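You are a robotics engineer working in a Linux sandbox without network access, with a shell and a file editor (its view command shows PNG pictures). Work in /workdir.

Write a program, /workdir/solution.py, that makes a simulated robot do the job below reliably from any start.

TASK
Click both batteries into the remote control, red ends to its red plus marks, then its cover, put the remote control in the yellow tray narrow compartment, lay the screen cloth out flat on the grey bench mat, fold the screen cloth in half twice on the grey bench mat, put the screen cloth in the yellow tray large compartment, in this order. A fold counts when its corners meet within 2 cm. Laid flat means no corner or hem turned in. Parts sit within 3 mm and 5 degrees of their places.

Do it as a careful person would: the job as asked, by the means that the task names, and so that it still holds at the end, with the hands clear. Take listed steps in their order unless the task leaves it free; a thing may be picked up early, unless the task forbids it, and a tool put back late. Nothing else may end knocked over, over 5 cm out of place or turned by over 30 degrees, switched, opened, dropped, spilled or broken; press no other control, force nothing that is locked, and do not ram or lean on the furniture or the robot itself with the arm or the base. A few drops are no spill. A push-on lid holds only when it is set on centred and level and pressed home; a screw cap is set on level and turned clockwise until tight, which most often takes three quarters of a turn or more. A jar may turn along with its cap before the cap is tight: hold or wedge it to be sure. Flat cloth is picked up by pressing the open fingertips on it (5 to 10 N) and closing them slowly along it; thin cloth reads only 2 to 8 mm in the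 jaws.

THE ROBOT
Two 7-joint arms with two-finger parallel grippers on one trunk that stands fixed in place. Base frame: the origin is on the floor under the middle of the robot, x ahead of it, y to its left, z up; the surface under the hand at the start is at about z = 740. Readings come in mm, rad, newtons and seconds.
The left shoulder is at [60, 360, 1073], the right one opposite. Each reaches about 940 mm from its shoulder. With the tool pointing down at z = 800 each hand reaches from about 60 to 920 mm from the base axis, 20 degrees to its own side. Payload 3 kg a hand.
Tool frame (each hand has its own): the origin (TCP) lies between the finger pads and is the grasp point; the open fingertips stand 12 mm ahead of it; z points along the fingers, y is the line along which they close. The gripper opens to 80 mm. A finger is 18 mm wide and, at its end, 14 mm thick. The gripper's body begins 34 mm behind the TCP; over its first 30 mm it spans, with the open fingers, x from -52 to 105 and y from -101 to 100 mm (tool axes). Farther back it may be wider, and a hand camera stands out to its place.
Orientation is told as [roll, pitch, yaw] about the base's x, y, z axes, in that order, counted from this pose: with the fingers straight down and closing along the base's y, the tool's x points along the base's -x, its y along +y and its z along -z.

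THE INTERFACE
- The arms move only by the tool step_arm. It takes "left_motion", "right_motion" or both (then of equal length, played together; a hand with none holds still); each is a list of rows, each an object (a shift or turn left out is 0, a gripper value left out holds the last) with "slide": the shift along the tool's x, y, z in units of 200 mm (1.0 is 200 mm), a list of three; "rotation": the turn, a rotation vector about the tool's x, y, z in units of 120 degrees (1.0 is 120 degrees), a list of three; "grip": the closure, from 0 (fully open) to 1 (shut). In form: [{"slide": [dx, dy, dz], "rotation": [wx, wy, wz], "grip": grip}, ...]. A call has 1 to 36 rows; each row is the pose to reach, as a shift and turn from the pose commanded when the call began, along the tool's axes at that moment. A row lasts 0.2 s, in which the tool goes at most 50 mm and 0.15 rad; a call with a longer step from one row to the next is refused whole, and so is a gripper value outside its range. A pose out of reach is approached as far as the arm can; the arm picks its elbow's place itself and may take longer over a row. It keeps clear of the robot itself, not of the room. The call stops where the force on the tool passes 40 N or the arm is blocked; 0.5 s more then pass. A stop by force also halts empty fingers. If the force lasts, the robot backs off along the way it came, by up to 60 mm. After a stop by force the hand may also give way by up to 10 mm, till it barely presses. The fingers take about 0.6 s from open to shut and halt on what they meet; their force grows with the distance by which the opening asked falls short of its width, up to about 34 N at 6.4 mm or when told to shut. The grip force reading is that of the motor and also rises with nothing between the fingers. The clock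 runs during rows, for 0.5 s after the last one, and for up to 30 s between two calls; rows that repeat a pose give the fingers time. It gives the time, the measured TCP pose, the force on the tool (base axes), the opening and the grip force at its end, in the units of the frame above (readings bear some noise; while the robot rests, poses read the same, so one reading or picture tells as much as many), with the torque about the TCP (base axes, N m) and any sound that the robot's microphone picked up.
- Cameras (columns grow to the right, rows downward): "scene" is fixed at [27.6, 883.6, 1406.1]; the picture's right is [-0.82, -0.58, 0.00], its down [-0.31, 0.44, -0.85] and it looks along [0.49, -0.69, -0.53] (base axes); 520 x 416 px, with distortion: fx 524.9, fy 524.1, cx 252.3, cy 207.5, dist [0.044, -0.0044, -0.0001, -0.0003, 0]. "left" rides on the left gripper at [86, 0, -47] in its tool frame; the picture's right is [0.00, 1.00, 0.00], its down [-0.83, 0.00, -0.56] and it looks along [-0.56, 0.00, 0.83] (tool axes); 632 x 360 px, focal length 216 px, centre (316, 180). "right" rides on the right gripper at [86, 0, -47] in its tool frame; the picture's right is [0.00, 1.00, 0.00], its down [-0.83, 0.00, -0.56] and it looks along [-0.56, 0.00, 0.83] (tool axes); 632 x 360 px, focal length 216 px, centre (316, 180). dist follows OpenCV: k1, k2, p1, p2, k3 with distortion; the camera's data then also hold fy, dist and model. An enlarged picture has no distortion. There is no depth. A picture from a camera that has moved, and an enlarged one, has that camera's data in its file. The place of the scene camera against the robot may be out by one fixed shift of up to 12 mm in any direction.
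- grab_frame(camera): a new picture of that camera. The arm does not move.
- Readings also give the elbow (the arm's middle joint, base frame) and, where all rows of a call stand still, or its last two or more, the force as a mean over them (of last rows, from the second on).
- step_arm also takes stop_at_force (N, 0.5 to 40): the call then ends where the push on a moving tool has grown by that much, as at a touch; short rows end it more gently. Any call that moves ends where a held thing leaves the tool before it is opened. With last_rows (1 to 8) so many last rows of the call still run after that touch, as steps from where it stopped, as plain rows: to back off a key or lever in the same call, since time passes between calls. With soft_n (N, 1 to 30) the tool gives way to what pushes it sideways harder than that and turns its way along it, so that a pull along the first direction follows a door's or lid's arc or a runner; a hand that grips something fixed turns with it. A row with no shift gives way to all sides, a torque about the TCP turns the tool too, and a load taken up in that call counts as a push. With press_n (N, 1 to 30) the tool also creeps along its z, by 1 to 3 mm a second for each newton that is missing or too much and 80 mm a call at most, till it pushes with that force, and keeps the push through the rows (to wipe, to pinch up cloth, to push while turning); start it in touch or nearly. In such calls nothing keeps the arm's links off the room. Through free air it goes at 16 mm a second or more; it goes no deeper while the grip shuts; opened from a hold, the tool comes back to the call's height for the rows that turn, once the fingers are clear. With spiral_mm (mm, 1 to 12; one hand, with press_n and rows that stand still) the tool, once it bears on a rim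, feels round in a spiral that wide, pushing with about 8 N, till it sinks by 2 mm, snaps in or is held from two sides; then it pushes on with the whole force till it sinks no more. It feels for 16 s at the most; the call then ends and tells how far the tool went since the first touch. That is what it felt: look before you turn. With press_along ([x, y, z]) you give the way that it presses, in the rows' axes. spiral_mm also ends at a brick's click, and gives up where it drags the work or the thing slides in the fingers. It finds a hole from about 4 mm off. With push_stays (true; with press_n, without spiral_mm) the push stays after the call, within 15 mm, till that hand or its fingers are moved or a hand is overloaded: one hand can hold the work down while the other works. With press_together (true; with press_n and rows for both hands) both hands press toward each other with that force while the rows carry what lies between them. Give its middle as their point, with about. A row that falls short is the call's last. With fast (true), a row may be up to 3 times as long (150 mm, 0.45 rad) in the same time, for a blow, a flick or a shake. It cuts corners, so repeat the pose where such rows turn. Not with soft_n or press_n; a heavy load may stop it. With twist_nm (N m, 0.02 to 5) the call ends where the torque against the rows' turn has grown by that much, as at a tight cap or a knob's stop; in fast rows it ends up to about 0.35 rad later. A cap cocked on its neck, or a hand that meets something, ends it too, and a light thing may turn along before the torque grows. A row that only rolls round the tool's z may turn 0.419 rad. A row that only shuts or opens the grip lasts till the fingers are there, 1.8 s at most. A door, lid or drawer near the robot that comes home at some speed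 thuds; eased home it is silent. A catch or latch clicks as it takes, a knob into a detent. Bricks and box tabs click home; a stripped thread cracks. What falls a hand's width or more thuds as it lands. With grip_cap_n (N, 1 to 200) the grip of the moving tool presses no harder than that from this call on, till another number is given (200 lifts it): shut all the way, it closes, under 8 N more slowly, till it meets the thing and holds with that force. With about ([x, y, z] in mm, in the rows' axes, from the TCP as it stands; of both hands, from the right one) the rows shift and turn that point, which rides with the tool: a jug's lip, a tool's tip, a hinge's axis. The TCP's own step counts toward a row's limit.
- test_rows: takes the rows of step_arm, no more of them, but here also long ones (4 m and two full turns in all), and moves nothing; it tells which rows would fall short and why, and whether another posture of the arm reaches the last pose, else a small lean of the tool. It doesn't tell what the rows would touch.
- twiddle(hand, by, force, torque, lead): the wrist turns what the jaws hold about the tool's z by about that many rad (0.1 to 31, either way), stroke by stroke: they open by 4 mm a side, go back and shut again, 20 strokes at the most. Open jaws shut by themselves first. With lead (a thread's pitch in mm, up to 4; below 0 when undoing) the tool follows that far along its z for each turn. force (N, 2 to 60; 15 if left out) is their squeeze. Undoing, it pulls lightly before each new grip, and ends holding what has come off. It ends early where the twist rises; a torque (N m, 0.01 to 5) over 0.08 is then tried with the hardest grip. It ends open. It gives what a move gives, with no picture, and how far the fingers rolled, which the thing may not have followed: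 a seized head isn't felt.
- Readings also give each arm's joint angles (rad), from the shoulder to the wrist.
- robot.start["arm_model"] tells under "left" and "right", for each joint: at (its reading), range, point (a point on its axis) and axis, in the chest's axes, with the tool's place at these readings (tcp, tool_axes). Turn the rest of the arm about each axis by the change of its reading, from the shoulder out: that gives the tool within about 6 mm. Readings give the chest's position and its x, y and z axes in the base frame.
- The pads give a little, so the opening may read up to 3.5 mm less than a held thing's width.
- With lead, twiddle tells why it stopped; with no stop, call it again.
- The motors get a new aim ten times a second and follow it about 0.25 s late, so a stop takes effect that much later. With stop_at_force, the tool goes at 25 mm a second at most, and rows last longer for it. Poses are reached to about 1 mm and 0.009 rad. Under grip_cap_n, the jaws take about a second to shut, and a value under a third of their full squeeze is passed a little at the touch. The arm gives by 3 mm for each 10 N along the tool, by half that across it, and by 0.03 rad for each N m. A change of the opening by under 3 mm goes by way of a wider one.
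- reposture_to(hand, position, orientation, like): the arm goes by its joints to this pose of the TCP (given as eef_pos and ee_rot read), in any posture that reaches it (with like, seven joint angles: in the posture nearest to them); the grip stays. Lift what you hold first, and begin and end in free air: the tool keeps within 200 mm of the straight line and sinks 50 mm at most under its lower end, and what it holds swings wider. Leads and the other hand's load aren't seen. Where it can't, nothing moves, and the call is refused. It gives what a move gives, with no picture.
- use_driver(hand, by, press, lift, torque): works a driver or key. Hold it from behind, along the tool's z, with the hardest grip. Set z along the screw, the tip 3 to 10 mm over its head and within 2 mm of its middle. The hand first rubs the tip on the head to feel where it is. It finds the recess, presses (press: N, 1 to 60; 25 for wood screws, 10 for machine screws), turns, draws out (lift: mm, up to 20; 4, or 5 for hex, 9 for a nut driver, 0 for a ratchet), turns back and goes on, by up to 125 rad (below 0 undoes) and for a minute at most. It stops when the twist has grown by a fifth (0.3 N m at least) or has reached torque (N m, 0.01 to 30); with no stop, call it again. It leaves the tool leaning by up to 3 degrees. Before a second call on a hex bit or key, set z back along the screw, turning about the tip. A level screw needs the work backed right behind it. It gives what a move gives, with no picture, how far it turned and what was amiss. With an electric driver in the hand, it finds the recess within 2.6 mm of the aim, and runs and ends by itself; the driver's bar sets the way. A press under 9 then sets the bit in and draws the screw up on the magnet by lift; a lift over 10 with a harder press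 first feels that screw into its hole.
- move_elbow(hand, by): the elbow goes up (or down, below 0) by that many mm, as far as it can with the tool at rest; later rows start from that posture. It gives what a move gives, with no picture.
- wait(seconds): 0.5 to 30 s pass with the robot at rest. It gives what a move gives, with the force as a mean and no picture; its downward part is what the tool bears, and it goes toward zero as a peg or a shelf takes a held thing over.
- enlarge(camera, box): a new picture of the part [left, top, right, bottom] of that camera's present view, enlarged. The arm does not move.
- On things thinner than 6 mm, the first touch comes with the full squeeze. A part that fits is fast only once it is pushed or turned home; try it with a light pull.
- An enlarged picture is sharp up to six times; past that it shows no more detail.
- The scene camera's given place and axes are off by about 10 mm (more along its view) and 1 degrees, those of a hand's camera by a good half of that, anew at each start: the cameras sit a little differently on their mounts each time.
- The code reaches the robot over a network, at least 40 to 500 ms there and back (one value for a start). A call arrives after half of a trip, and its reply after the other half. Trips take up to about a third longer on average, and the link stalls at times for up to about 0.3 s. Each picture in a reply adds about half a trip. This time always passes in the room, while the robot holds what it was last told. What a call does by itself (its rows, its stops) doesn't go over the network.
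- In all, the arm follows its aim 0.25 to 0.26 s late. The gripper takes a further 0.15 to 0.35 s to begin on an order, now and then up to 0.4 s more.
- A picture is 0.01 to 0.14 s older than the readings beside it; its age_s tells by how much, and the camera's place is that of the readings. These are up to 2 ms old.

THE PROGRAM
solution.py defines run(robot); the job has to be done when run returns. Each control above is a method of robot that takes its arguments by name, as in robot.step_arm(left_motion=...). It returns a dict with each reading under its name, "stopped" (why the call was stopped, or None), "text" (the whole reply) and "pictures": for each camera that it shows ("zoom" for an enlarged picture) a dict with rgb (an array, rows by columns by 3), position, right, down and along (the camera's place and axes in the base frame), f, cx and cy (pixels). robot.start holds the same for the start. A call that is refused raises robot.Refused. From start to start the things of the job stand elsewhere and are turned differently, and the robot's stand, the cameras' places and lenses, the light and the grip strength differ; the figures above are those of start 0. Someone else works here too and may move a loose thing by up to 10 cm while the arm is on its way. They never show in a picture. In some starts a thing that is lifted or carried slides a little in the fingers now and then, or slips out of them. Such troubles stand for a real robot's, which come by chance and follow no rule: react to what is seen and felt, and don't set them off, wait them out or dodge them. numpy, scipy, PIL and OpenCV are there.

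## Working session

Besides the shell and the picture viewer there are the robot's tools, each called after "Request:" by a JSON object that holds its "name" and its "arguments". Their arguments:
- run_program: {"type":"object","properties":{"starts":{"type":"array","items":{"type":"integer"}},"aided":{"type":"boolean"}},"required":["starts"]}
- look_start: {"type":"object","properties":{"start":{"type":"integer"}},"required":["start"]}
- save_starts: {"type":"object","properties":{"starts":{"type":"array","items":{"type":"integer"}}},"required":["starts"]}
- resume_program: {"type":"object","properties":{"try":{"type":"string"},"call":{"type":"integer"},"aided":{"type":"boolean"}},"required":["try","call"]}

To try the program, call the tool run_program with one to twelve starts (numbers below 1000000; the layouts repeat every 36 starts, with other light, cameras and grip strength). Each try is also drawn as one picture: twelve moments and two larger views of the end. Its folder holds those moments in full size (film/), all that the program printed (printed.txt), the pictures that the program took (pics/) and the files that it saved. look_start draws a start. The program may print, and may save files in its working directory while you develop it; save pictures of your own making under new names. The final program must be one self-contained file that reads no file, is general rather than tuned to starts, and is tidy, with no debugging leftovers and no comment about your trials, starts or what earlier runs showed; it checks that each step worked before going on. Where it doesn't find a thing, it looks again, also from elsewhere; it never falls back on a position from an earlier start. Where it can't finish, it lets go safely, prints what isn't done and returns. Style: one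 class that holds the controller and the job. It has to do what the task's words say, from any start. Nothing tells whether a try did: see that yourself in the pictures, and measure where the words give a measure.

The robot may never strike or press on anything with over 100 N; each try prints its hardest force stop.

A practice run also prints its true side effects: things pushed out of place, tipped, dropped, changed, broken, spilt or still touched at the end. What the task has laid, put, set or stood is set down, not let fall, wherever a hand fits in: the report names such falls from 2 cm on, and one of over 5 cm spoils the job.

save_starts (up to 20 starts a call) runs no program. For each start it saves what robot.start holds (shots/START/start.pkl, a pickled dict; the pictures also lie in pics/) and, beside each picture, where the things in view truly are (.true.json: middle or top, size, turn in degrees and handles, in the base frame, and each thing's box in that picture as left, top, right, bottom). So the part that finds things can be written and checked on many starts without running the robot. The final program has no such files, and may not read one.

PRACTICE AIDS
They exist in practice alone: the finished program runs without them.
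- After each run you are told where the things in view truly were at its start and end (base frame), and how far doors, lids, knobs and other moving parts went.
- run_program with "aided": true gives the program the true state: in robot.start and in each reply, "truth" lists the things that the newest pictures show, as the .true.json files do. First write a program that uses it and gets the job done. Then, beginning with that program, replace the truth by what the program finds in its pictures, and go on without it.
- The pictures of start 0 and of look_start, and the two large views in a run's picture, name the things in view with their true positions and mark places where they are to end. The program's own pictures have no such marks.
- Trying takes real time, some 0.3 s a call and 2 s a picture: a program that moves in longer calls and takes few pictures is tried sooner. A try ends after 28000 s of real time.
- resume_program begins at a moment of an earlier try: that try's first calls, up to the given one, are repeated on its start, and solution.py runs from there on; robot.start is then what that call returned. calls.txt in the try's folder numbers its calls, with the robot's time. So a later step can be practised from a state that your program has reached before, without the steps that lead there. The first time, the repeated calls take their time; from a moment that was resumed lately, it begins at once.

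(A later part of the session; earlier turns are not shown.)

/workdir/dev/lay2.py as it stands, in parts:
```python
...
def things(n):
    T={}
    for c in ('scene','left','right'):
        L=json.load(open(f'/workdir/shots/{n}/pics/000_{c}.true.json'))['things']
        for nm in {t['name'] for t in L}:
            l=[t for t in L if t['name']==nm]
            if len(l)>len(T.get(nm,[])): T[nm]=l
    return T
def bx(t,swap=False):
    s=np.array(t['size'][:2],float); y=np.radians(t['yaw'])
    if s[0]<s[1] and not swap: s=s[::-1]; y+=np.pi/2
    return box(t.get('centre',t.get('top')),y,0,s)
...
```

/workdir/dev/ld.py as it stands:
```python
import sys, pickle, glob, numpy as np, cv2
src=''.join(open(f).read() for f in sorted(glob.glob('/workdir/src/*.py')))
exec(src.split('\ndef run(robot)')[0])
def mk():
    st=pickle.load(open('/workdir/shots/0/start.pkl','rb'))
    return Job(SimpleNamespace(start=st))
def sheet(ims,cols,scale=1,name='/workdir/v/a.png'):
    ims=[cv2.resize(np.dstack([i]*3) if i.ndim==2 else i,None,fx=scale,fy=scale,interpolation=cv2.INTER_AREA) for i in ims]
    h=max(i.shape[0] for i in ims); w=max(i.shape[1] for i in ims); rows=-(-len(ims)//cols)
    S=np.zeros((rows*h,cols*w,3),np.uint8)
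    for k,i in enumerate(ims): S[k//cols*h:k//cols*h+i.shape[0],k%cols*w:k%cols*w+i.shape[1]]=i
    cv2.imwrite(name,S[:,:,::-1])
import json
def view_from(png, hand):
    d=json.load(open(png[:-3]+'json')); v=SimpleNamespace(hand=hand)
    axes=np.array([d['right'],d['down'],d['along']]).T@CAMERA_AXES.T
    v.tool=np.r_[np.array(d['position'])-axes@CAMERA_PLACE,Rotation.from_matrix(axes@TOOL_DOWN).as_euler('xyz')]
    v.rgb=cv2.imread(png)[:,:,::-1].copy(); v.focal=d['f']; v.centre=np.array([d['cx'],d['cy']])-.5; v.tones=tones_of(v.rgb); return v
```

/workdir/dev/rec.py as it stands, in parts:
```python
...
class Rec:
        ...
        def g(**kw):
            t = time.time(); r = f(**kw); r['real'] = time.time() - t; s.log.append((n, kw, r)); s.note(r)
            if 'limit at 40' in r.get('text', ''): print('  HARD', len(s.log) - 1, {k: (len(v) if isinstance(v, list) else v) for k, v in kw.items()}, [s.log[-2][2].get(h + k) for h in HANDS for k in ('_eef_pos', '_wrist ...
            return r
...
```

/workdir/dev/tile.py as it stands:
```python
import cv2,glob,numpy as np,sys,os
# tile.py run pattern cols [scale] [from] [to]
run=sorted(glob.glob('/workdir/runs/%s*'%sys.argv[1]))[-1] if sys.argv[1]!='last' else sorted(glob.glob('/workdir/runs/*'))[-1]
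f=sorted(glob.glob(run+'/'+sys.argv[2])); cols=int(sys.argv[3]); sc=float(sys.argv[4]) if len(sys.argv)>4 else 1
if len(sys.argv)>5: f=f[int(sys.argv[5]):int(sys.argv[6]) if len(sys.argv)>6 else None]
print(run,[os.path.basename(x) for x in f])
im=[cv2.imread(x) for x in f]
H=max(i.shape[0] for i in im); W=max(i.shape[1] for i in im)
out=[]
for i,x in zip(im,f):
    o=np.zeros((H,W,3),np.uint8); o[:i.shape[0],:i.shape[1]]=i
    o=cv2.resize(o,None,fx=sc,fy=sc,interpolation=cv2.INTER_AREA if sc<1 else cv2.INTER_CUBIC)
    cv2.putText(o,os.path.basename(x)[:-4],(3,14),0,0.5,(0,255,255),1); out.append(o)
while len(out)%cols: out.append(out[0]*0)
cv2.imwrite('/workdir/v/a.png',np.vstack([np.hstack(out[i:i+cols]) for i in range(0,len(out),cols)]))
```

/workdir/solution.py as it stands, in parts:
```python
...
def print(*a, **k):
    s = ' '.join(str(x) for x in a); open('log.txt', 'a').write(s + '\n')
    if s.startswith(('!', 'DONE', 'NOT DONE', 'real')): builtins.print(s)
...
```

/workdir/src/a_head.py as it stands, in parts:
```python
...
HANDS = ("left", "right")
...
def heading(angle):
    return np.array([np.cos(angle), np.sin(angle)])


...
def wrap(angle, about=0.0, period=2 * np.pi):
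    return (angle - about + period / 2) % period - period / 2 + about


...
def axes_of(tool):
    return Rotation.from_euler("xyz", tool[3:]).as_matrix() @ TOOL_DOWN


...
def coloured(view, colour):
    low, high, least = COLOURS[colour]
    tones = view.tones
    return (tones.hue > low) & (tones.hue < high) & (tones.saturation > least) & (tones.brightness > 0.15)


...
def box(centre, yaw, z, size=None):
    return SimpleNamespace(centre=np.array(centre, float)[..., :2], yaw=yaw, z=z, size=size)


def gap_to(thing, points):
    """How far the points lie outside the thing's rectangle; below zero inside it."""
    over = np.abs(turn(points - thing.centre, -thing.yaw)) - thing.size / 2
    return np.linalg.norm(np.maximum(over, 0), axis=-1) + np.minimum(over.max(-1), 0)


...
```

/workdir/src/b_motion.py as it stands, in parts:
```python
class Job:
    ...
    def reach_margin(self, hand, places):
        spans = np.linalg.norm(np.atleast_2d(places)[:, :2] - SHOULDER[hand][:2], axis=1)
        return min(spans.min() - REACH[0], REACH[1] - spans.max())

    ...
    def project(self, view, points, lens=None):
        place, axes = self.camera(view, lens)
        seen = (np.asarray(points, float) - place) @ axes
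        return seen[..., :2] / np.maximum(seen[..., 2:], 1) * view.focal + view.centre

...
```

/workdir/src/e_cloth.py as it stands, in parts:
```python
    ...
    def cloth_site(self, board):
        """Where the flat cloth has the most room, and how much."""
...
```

```bash
cd /workdir; cat > dev/lay3.py <<'E'
from lay2 import *
import time
j=mk()
def pusher(board,way,dist):
    back=np.abs(heading(way-board.yaw))@board.size/2+21
    return board.centre+np.outer([-back,dist+12-back],heading(way))
for n in range(36):
    T=things(n); j.mat=bx(T['grey bench mat'][0],True); j.tray=bx(T['yellow tray'][0]); b=bx(T['remote board'][0]); c=T['screen cloth'][0]; j.cloth=box(c['centre'],0,0)
    res=[]
    for way in b.yaw+np.arange(4)*np.pi/2:
        if np.sin(way)>0.3: continue
        for d in range(0,131,10):
            m=box(b.centre+d*heading(way),b.yaw,0,b.size); room,site=j.cloth_site(m)
            if room>=12 or d==130:
                r=[max(j.reach_margin(h,p) for h in HANDS) for p in (pusher(b,way,d),pusher(m,way+np.pi,d))]
                res.append('%4d d%3d room %3d reach %3d %3d onmat %3d ctr %3d'%(np.degrees(wrap(way)),d,room,*r,-gap_to(j.mat,pusher(m,way+np.pi,d)[0]),-gap_to(j.mat,m.centre))); break
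        if d==0: break
    print(n,'ok' if d==0 else ' | '.join(res))
E
cd dev; time python3 lay3.py; cat ../runs/034_start14/log.txt
```

```text
0 -116 d 10 room  15 reach 174  35 onmat  -2 ctr 110 |  -26 d 30 room  14 reach 167 116 onmat  62 ctr 106
1 -172 d120 room  15 reach  92 175 onmat -51 ctr  46 |  -81 d 20 room  13 reach 224  83 onmat  21 ctr 146 |    8 d130 room   4 reach 121 157 onmat  56 ctr 154
2 -176 d130 room   3 reach 103 199 onmat -42 ctr  56 |  -86 d110 room  16 reach 159  98 onmat -35 ctr  89 |    3 d130 room -34 reach 131 130 onmat  33 ctr 132
3 ok
4 -171 d130 room -12 reach 140 178 onmat  15 ctr 139 |  -81 d 60 room  12 reach 221 196 onmat  64 ctr 162 |    9 d130 room -19 reach 110  14 onmat -72 ctr  51
5 -126 d 80 room  12 reach 198  41 onmat  18 ctr 119 |  -36 d130 room  12 reach 135 173 onmat  36 ctr 105
6 ok
7 -130 d 70 room  13 reach 125  78 onmat  96 ctr 192 |  -39 d 80 room  13 reach 207 140 onmat  57 ctr 133
8  -55 d 10 room  14 reach 161 187 onmat  -5 ctr  97 | -145 d 20 room  13 reach 203  48 onmat  37 ctr  94
9 -144 d 70 room  14 reach 184 155 onmat  -6 ctr  73 |  -54 d100 room  12 reach 171 112 onmat  14 ctr 116
10  178 d130 room   1 reach 102 169 onmat -25 ctr  73 |  -91 d 30 room  16 reach 184  94 onmat   9 ctr 135 |   -1 d110 room  12 reach 104 151 onmat  36 ctr 135
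11 ok
12 -153 d130 room  13 reach 150 182 onmat -19 ctr  69 |  -62 d100 room  12 reach 183 156 onmat  25 ctr 137
13 -112 d 20 room  14 reach 191 101 onmat  52 ctr 168 |  -22 d 30 room  12 reach 155 194 onmat  75 ctr 167
14  -71 d 40 room  12 reach 157 126 onmat  11 ctr 130 | -161 d 80 room  13 reach 119 103 onmat -27 ctr  66
15 -178 d130 room -12 reach  98 154 onmat -67 ctr  58 |  -88 d 80 room  16 reach 116  91 onmat   4 ctr 103 |    1 d130 room -23 reach  92 124 onmat   4 ctr 130
  mat [522.5  56. ] 0.14
  board [ 441.6 -225.2] 109.3 0.24
NOT DONE the things of the job are not all to be found
real 26Traceback (most recent call last):
  File "/workdir/dev/lay3.py", line 8, in <module>
    T=things(n); j.mat=bx(T['grey bench mat'][0],True); j.tray=bx(T['yellow tray'][0]); b=bx(T['remote board'][0]); c=T['screen cloth'][0]; j.cloth=box(c['centre'],0,0)
                                                                  ~^^^^^^^^^^^^^^^
KeyError: 'yellow tray'

real	0m13.146s
user	0m12.957s
sys	0m0.148s
```

```bash
cd /workdir; python3 dev/tile.py 034_start0 'pics/*zoom.png' 4 0.6 11 23
```

```text
/workdir/runs/034_start0 ['036_zoom.png', '040_zoom.png', '063_zoom.png', '067_zoom.png', '069_zoom.png', '086_zoom.png', '088_zoom.png', '108_zoom.png', '110_zoom.png', '114_zoom.png', '116_zoom.png', '118_zoom.png']
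```

View /workdir/v/a.png

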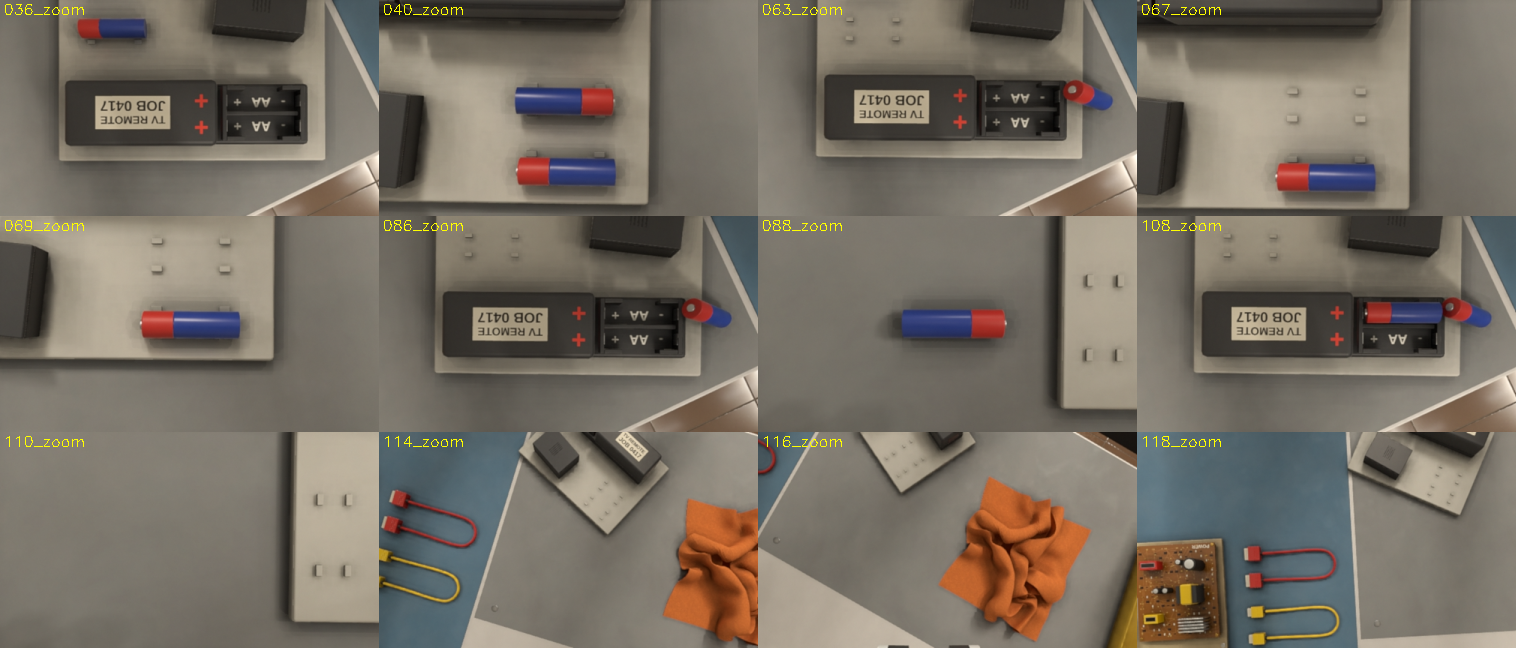

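```bash
cd /workdir; sed -n 42,64p runs/034_start0/calls.txt | cut -c1-200; cat runs/034_start0/printed.txt | cut -c1-400; ls runs/034_start0/pics | sed -n 28,44p | tr '\n' ' '; python3 -c "
import cv2,numpy as np,glob
a=[cv2.imread(f) for f in sorted(glob.glob('runs/034_start0/pics/*left.png'))[-2:]]
cv2.imwrite('v/a.png',np.hstack([cv2.resize(x[120:360,156:476],None,fx=2,fy=2,interpolation=cv2.INTER_CUBIC) for x in a]))"
```

```text
42 75.7 s step_arm
43 76.9 s step_arm
44 78.0 s step_arm
45 81.8 s step_arm
46 83.0 s step_arm
47 86.4 s step_arm
48 89.5 s step_arm
49 89.7 s enlarge
50 93.3 s step_arm
51 96.1 s step_arm
52 96.4 s enlarge
53 97.7 s step_arm
54 98.0 s enlarge
55 101.7 s step_arm
56 103.1 s step_arm
57 105.0 s step_arm
58 106.6 s step_arm
59 110.2 s step_arm
60 112.1 s step_arm
61 114.3 s step_arm
62 115.9 s step_arm
63 117.1 s step_arm
64 118.4 s step_arm
NOT DONE the battery is not to be found
real 235
027_zoom.png 030_zoom.json 030_zoom.png 032_zoom.json 032_zoom.png 036_zoom.json 036_zoom.png 040_zoom.json 040_zoom.png 050_left.json 050_left.png 063_zoom.json 063_zoom.png 067_zoom.json 067_zoom.png 069_zoom.json 069_zoom.png 
```

View /workdir/v/a.png

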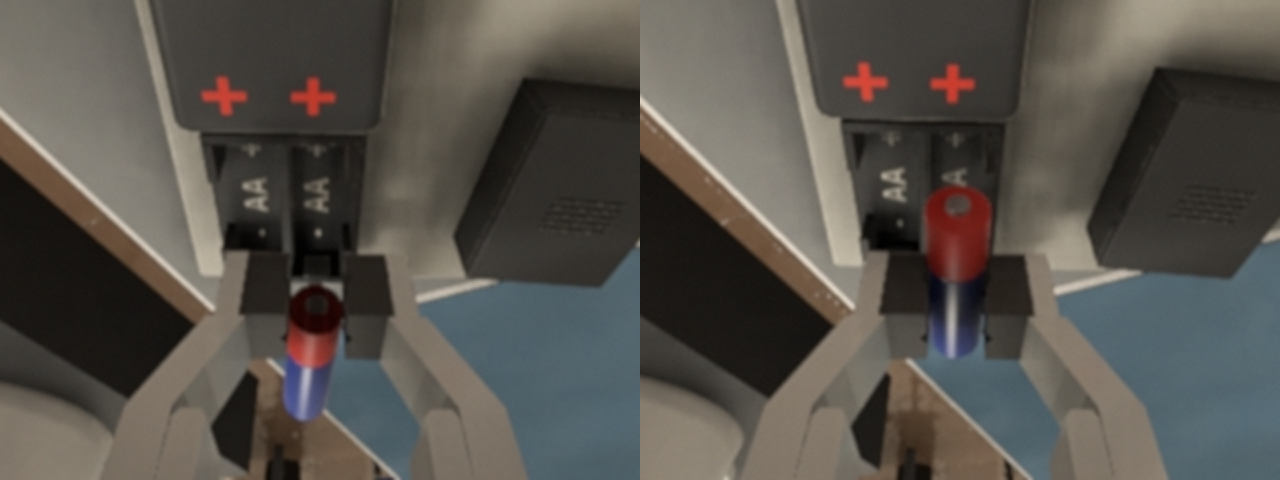

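```bash
cd /workdir; grep -H laid runs/04[9]*/log.txt runs/05*/log.txt | python3 -c "
import sys,re
n=0
for l in sys.stdin:
    n+=1; v=eval(re.search(r'\[[^\]]*\]',l).group(0))
    if min(v)<1.3 or 'left the' in l: print(l[:200].strip())
print(n)"; grep -l -i "someone\|was moved" runs/*/printed.txt runs/*/log.txt | head
```

```text
Traceback (most recent call last):
  File "<string>", line 5, in <module>
    n+=1; v=eval(re.search(r'\[[^\]]*\]',l).group(0))
                 ^^^^^^^^^^^^^^^^^^^^^^^^^^^^^^^^
AttributeError: 'NoneType' object has no attribute 'group'
```

```bash
cd /workdir; grep -H 'laid \[' runs/04[9]*/log.txt runs/05*/log.txt | python3 -c "
import sys,re
n=0
for l in sys.stdin:
    n+=1; v=eval(re.search(r'\[[^\]]*\]',l).group(0))
    if min(v)<1.3 or 'left the' in l: print(l[:200].strip())
print(n)"; grep -l -i "someone\|was moved" runs/*/printed.txt runs/*/log.txt | head
```

```text
runs/052_start1079/log.txt:  laid [2.4, 0.0] []
115
```

```bash
cd /workdir; cat > /tmp/h.py <<'E'
import sys; sys.path.insert(0,'/workdir/dev')
from ld import *
j=mk(); ims=[]
for f in sorted(glob.glob('/workdir/runs/034_start*/pics/*_left.png')+glob.glob('/workdir/runs/034_start*/pics/*_right.png')):
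    if int(f.split('/')[-1][:3])<20: continue
    v=view_from(f,'left' if 'left' in f else 'right')
    xs=np.arange(-50,60,0.5); P=v.tool[:3]+np.c_[xs,0*xs,0*xs+1]@axes_of(v.tool).T
    px=j.project(v,P); g=lambda m: map_coordinates(np.float32(m),px[:,::-1].T,order=1)>0.5
    r,b=g(coloured(v,'red')),g(coloured(v,'blue'))
    if b.sum()<6: continue
    print(f[18:],'red',xs[r][[0,-1]] if r.any() else None,r.sum()/2,'blue',xs[b][[0,-1]],b.sum()/2)
    ims.append(v.rgb[170:350,256:376])
sheet(ims,9,1.4)
E
python3 /tmp/h.py
```

```text
start0/pics/050_left.png red [-11.5  58.5] 27.0 blue [-32.5 -14. ] 19.0
start0/pics/096_left.png red [18.  59.5] 23.0 blue [-8.5  3. ] 12.0
start11/pics/077_right.png red [ 1.5 59.5] 39.5 blue [-36.5   0. ] 37.0
start17/pics/046_right.png red [15. 59.] 24.0 blue [-12.5  13. ] 8.0
start17/pics/079_right.png red [16.5 58.5] 21.0 blue [-11.5  15. ] 20.5
start19/pics/044_right.png red [17.5 42. ] 25.0 blue [ 5.5 15.5] 10.5
start19/pics/077_right.png red [20.  55.5] 33.0 blue [-10.5  44. ] 16.5
start29/pics/044_right.png red [-0.5 56. ] 31.0 blue [-37.5  -1.5] 36.5
start29/pics/077_right.png red [ 4. 36.] 28.0 blue [-33.   2.] 35.5
start4/pics/084_right.png red [18.5 42. ] 23.0 blue [-9. 17.] 26.5
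start4/pics/115_right.png red [23. 55.] 32.0 blue [-4.5 21.5] 26.5
start6/pics/048_right.png red [-20.  -7.] 13.5 blue [ 6. 36.] 30.5
start6/pics/085_right.png red [ 8.5 36.5] 25.0 blue [-23.   7.] 30.5
start7/pics/048_left.png red [15.5 57.5] 25.5 blue [ 5.5 14. ] 9.0
start7/pics/081_right.png red [11.5 38.5] 24.0 blue [-17.5  10. ] 28.0
```

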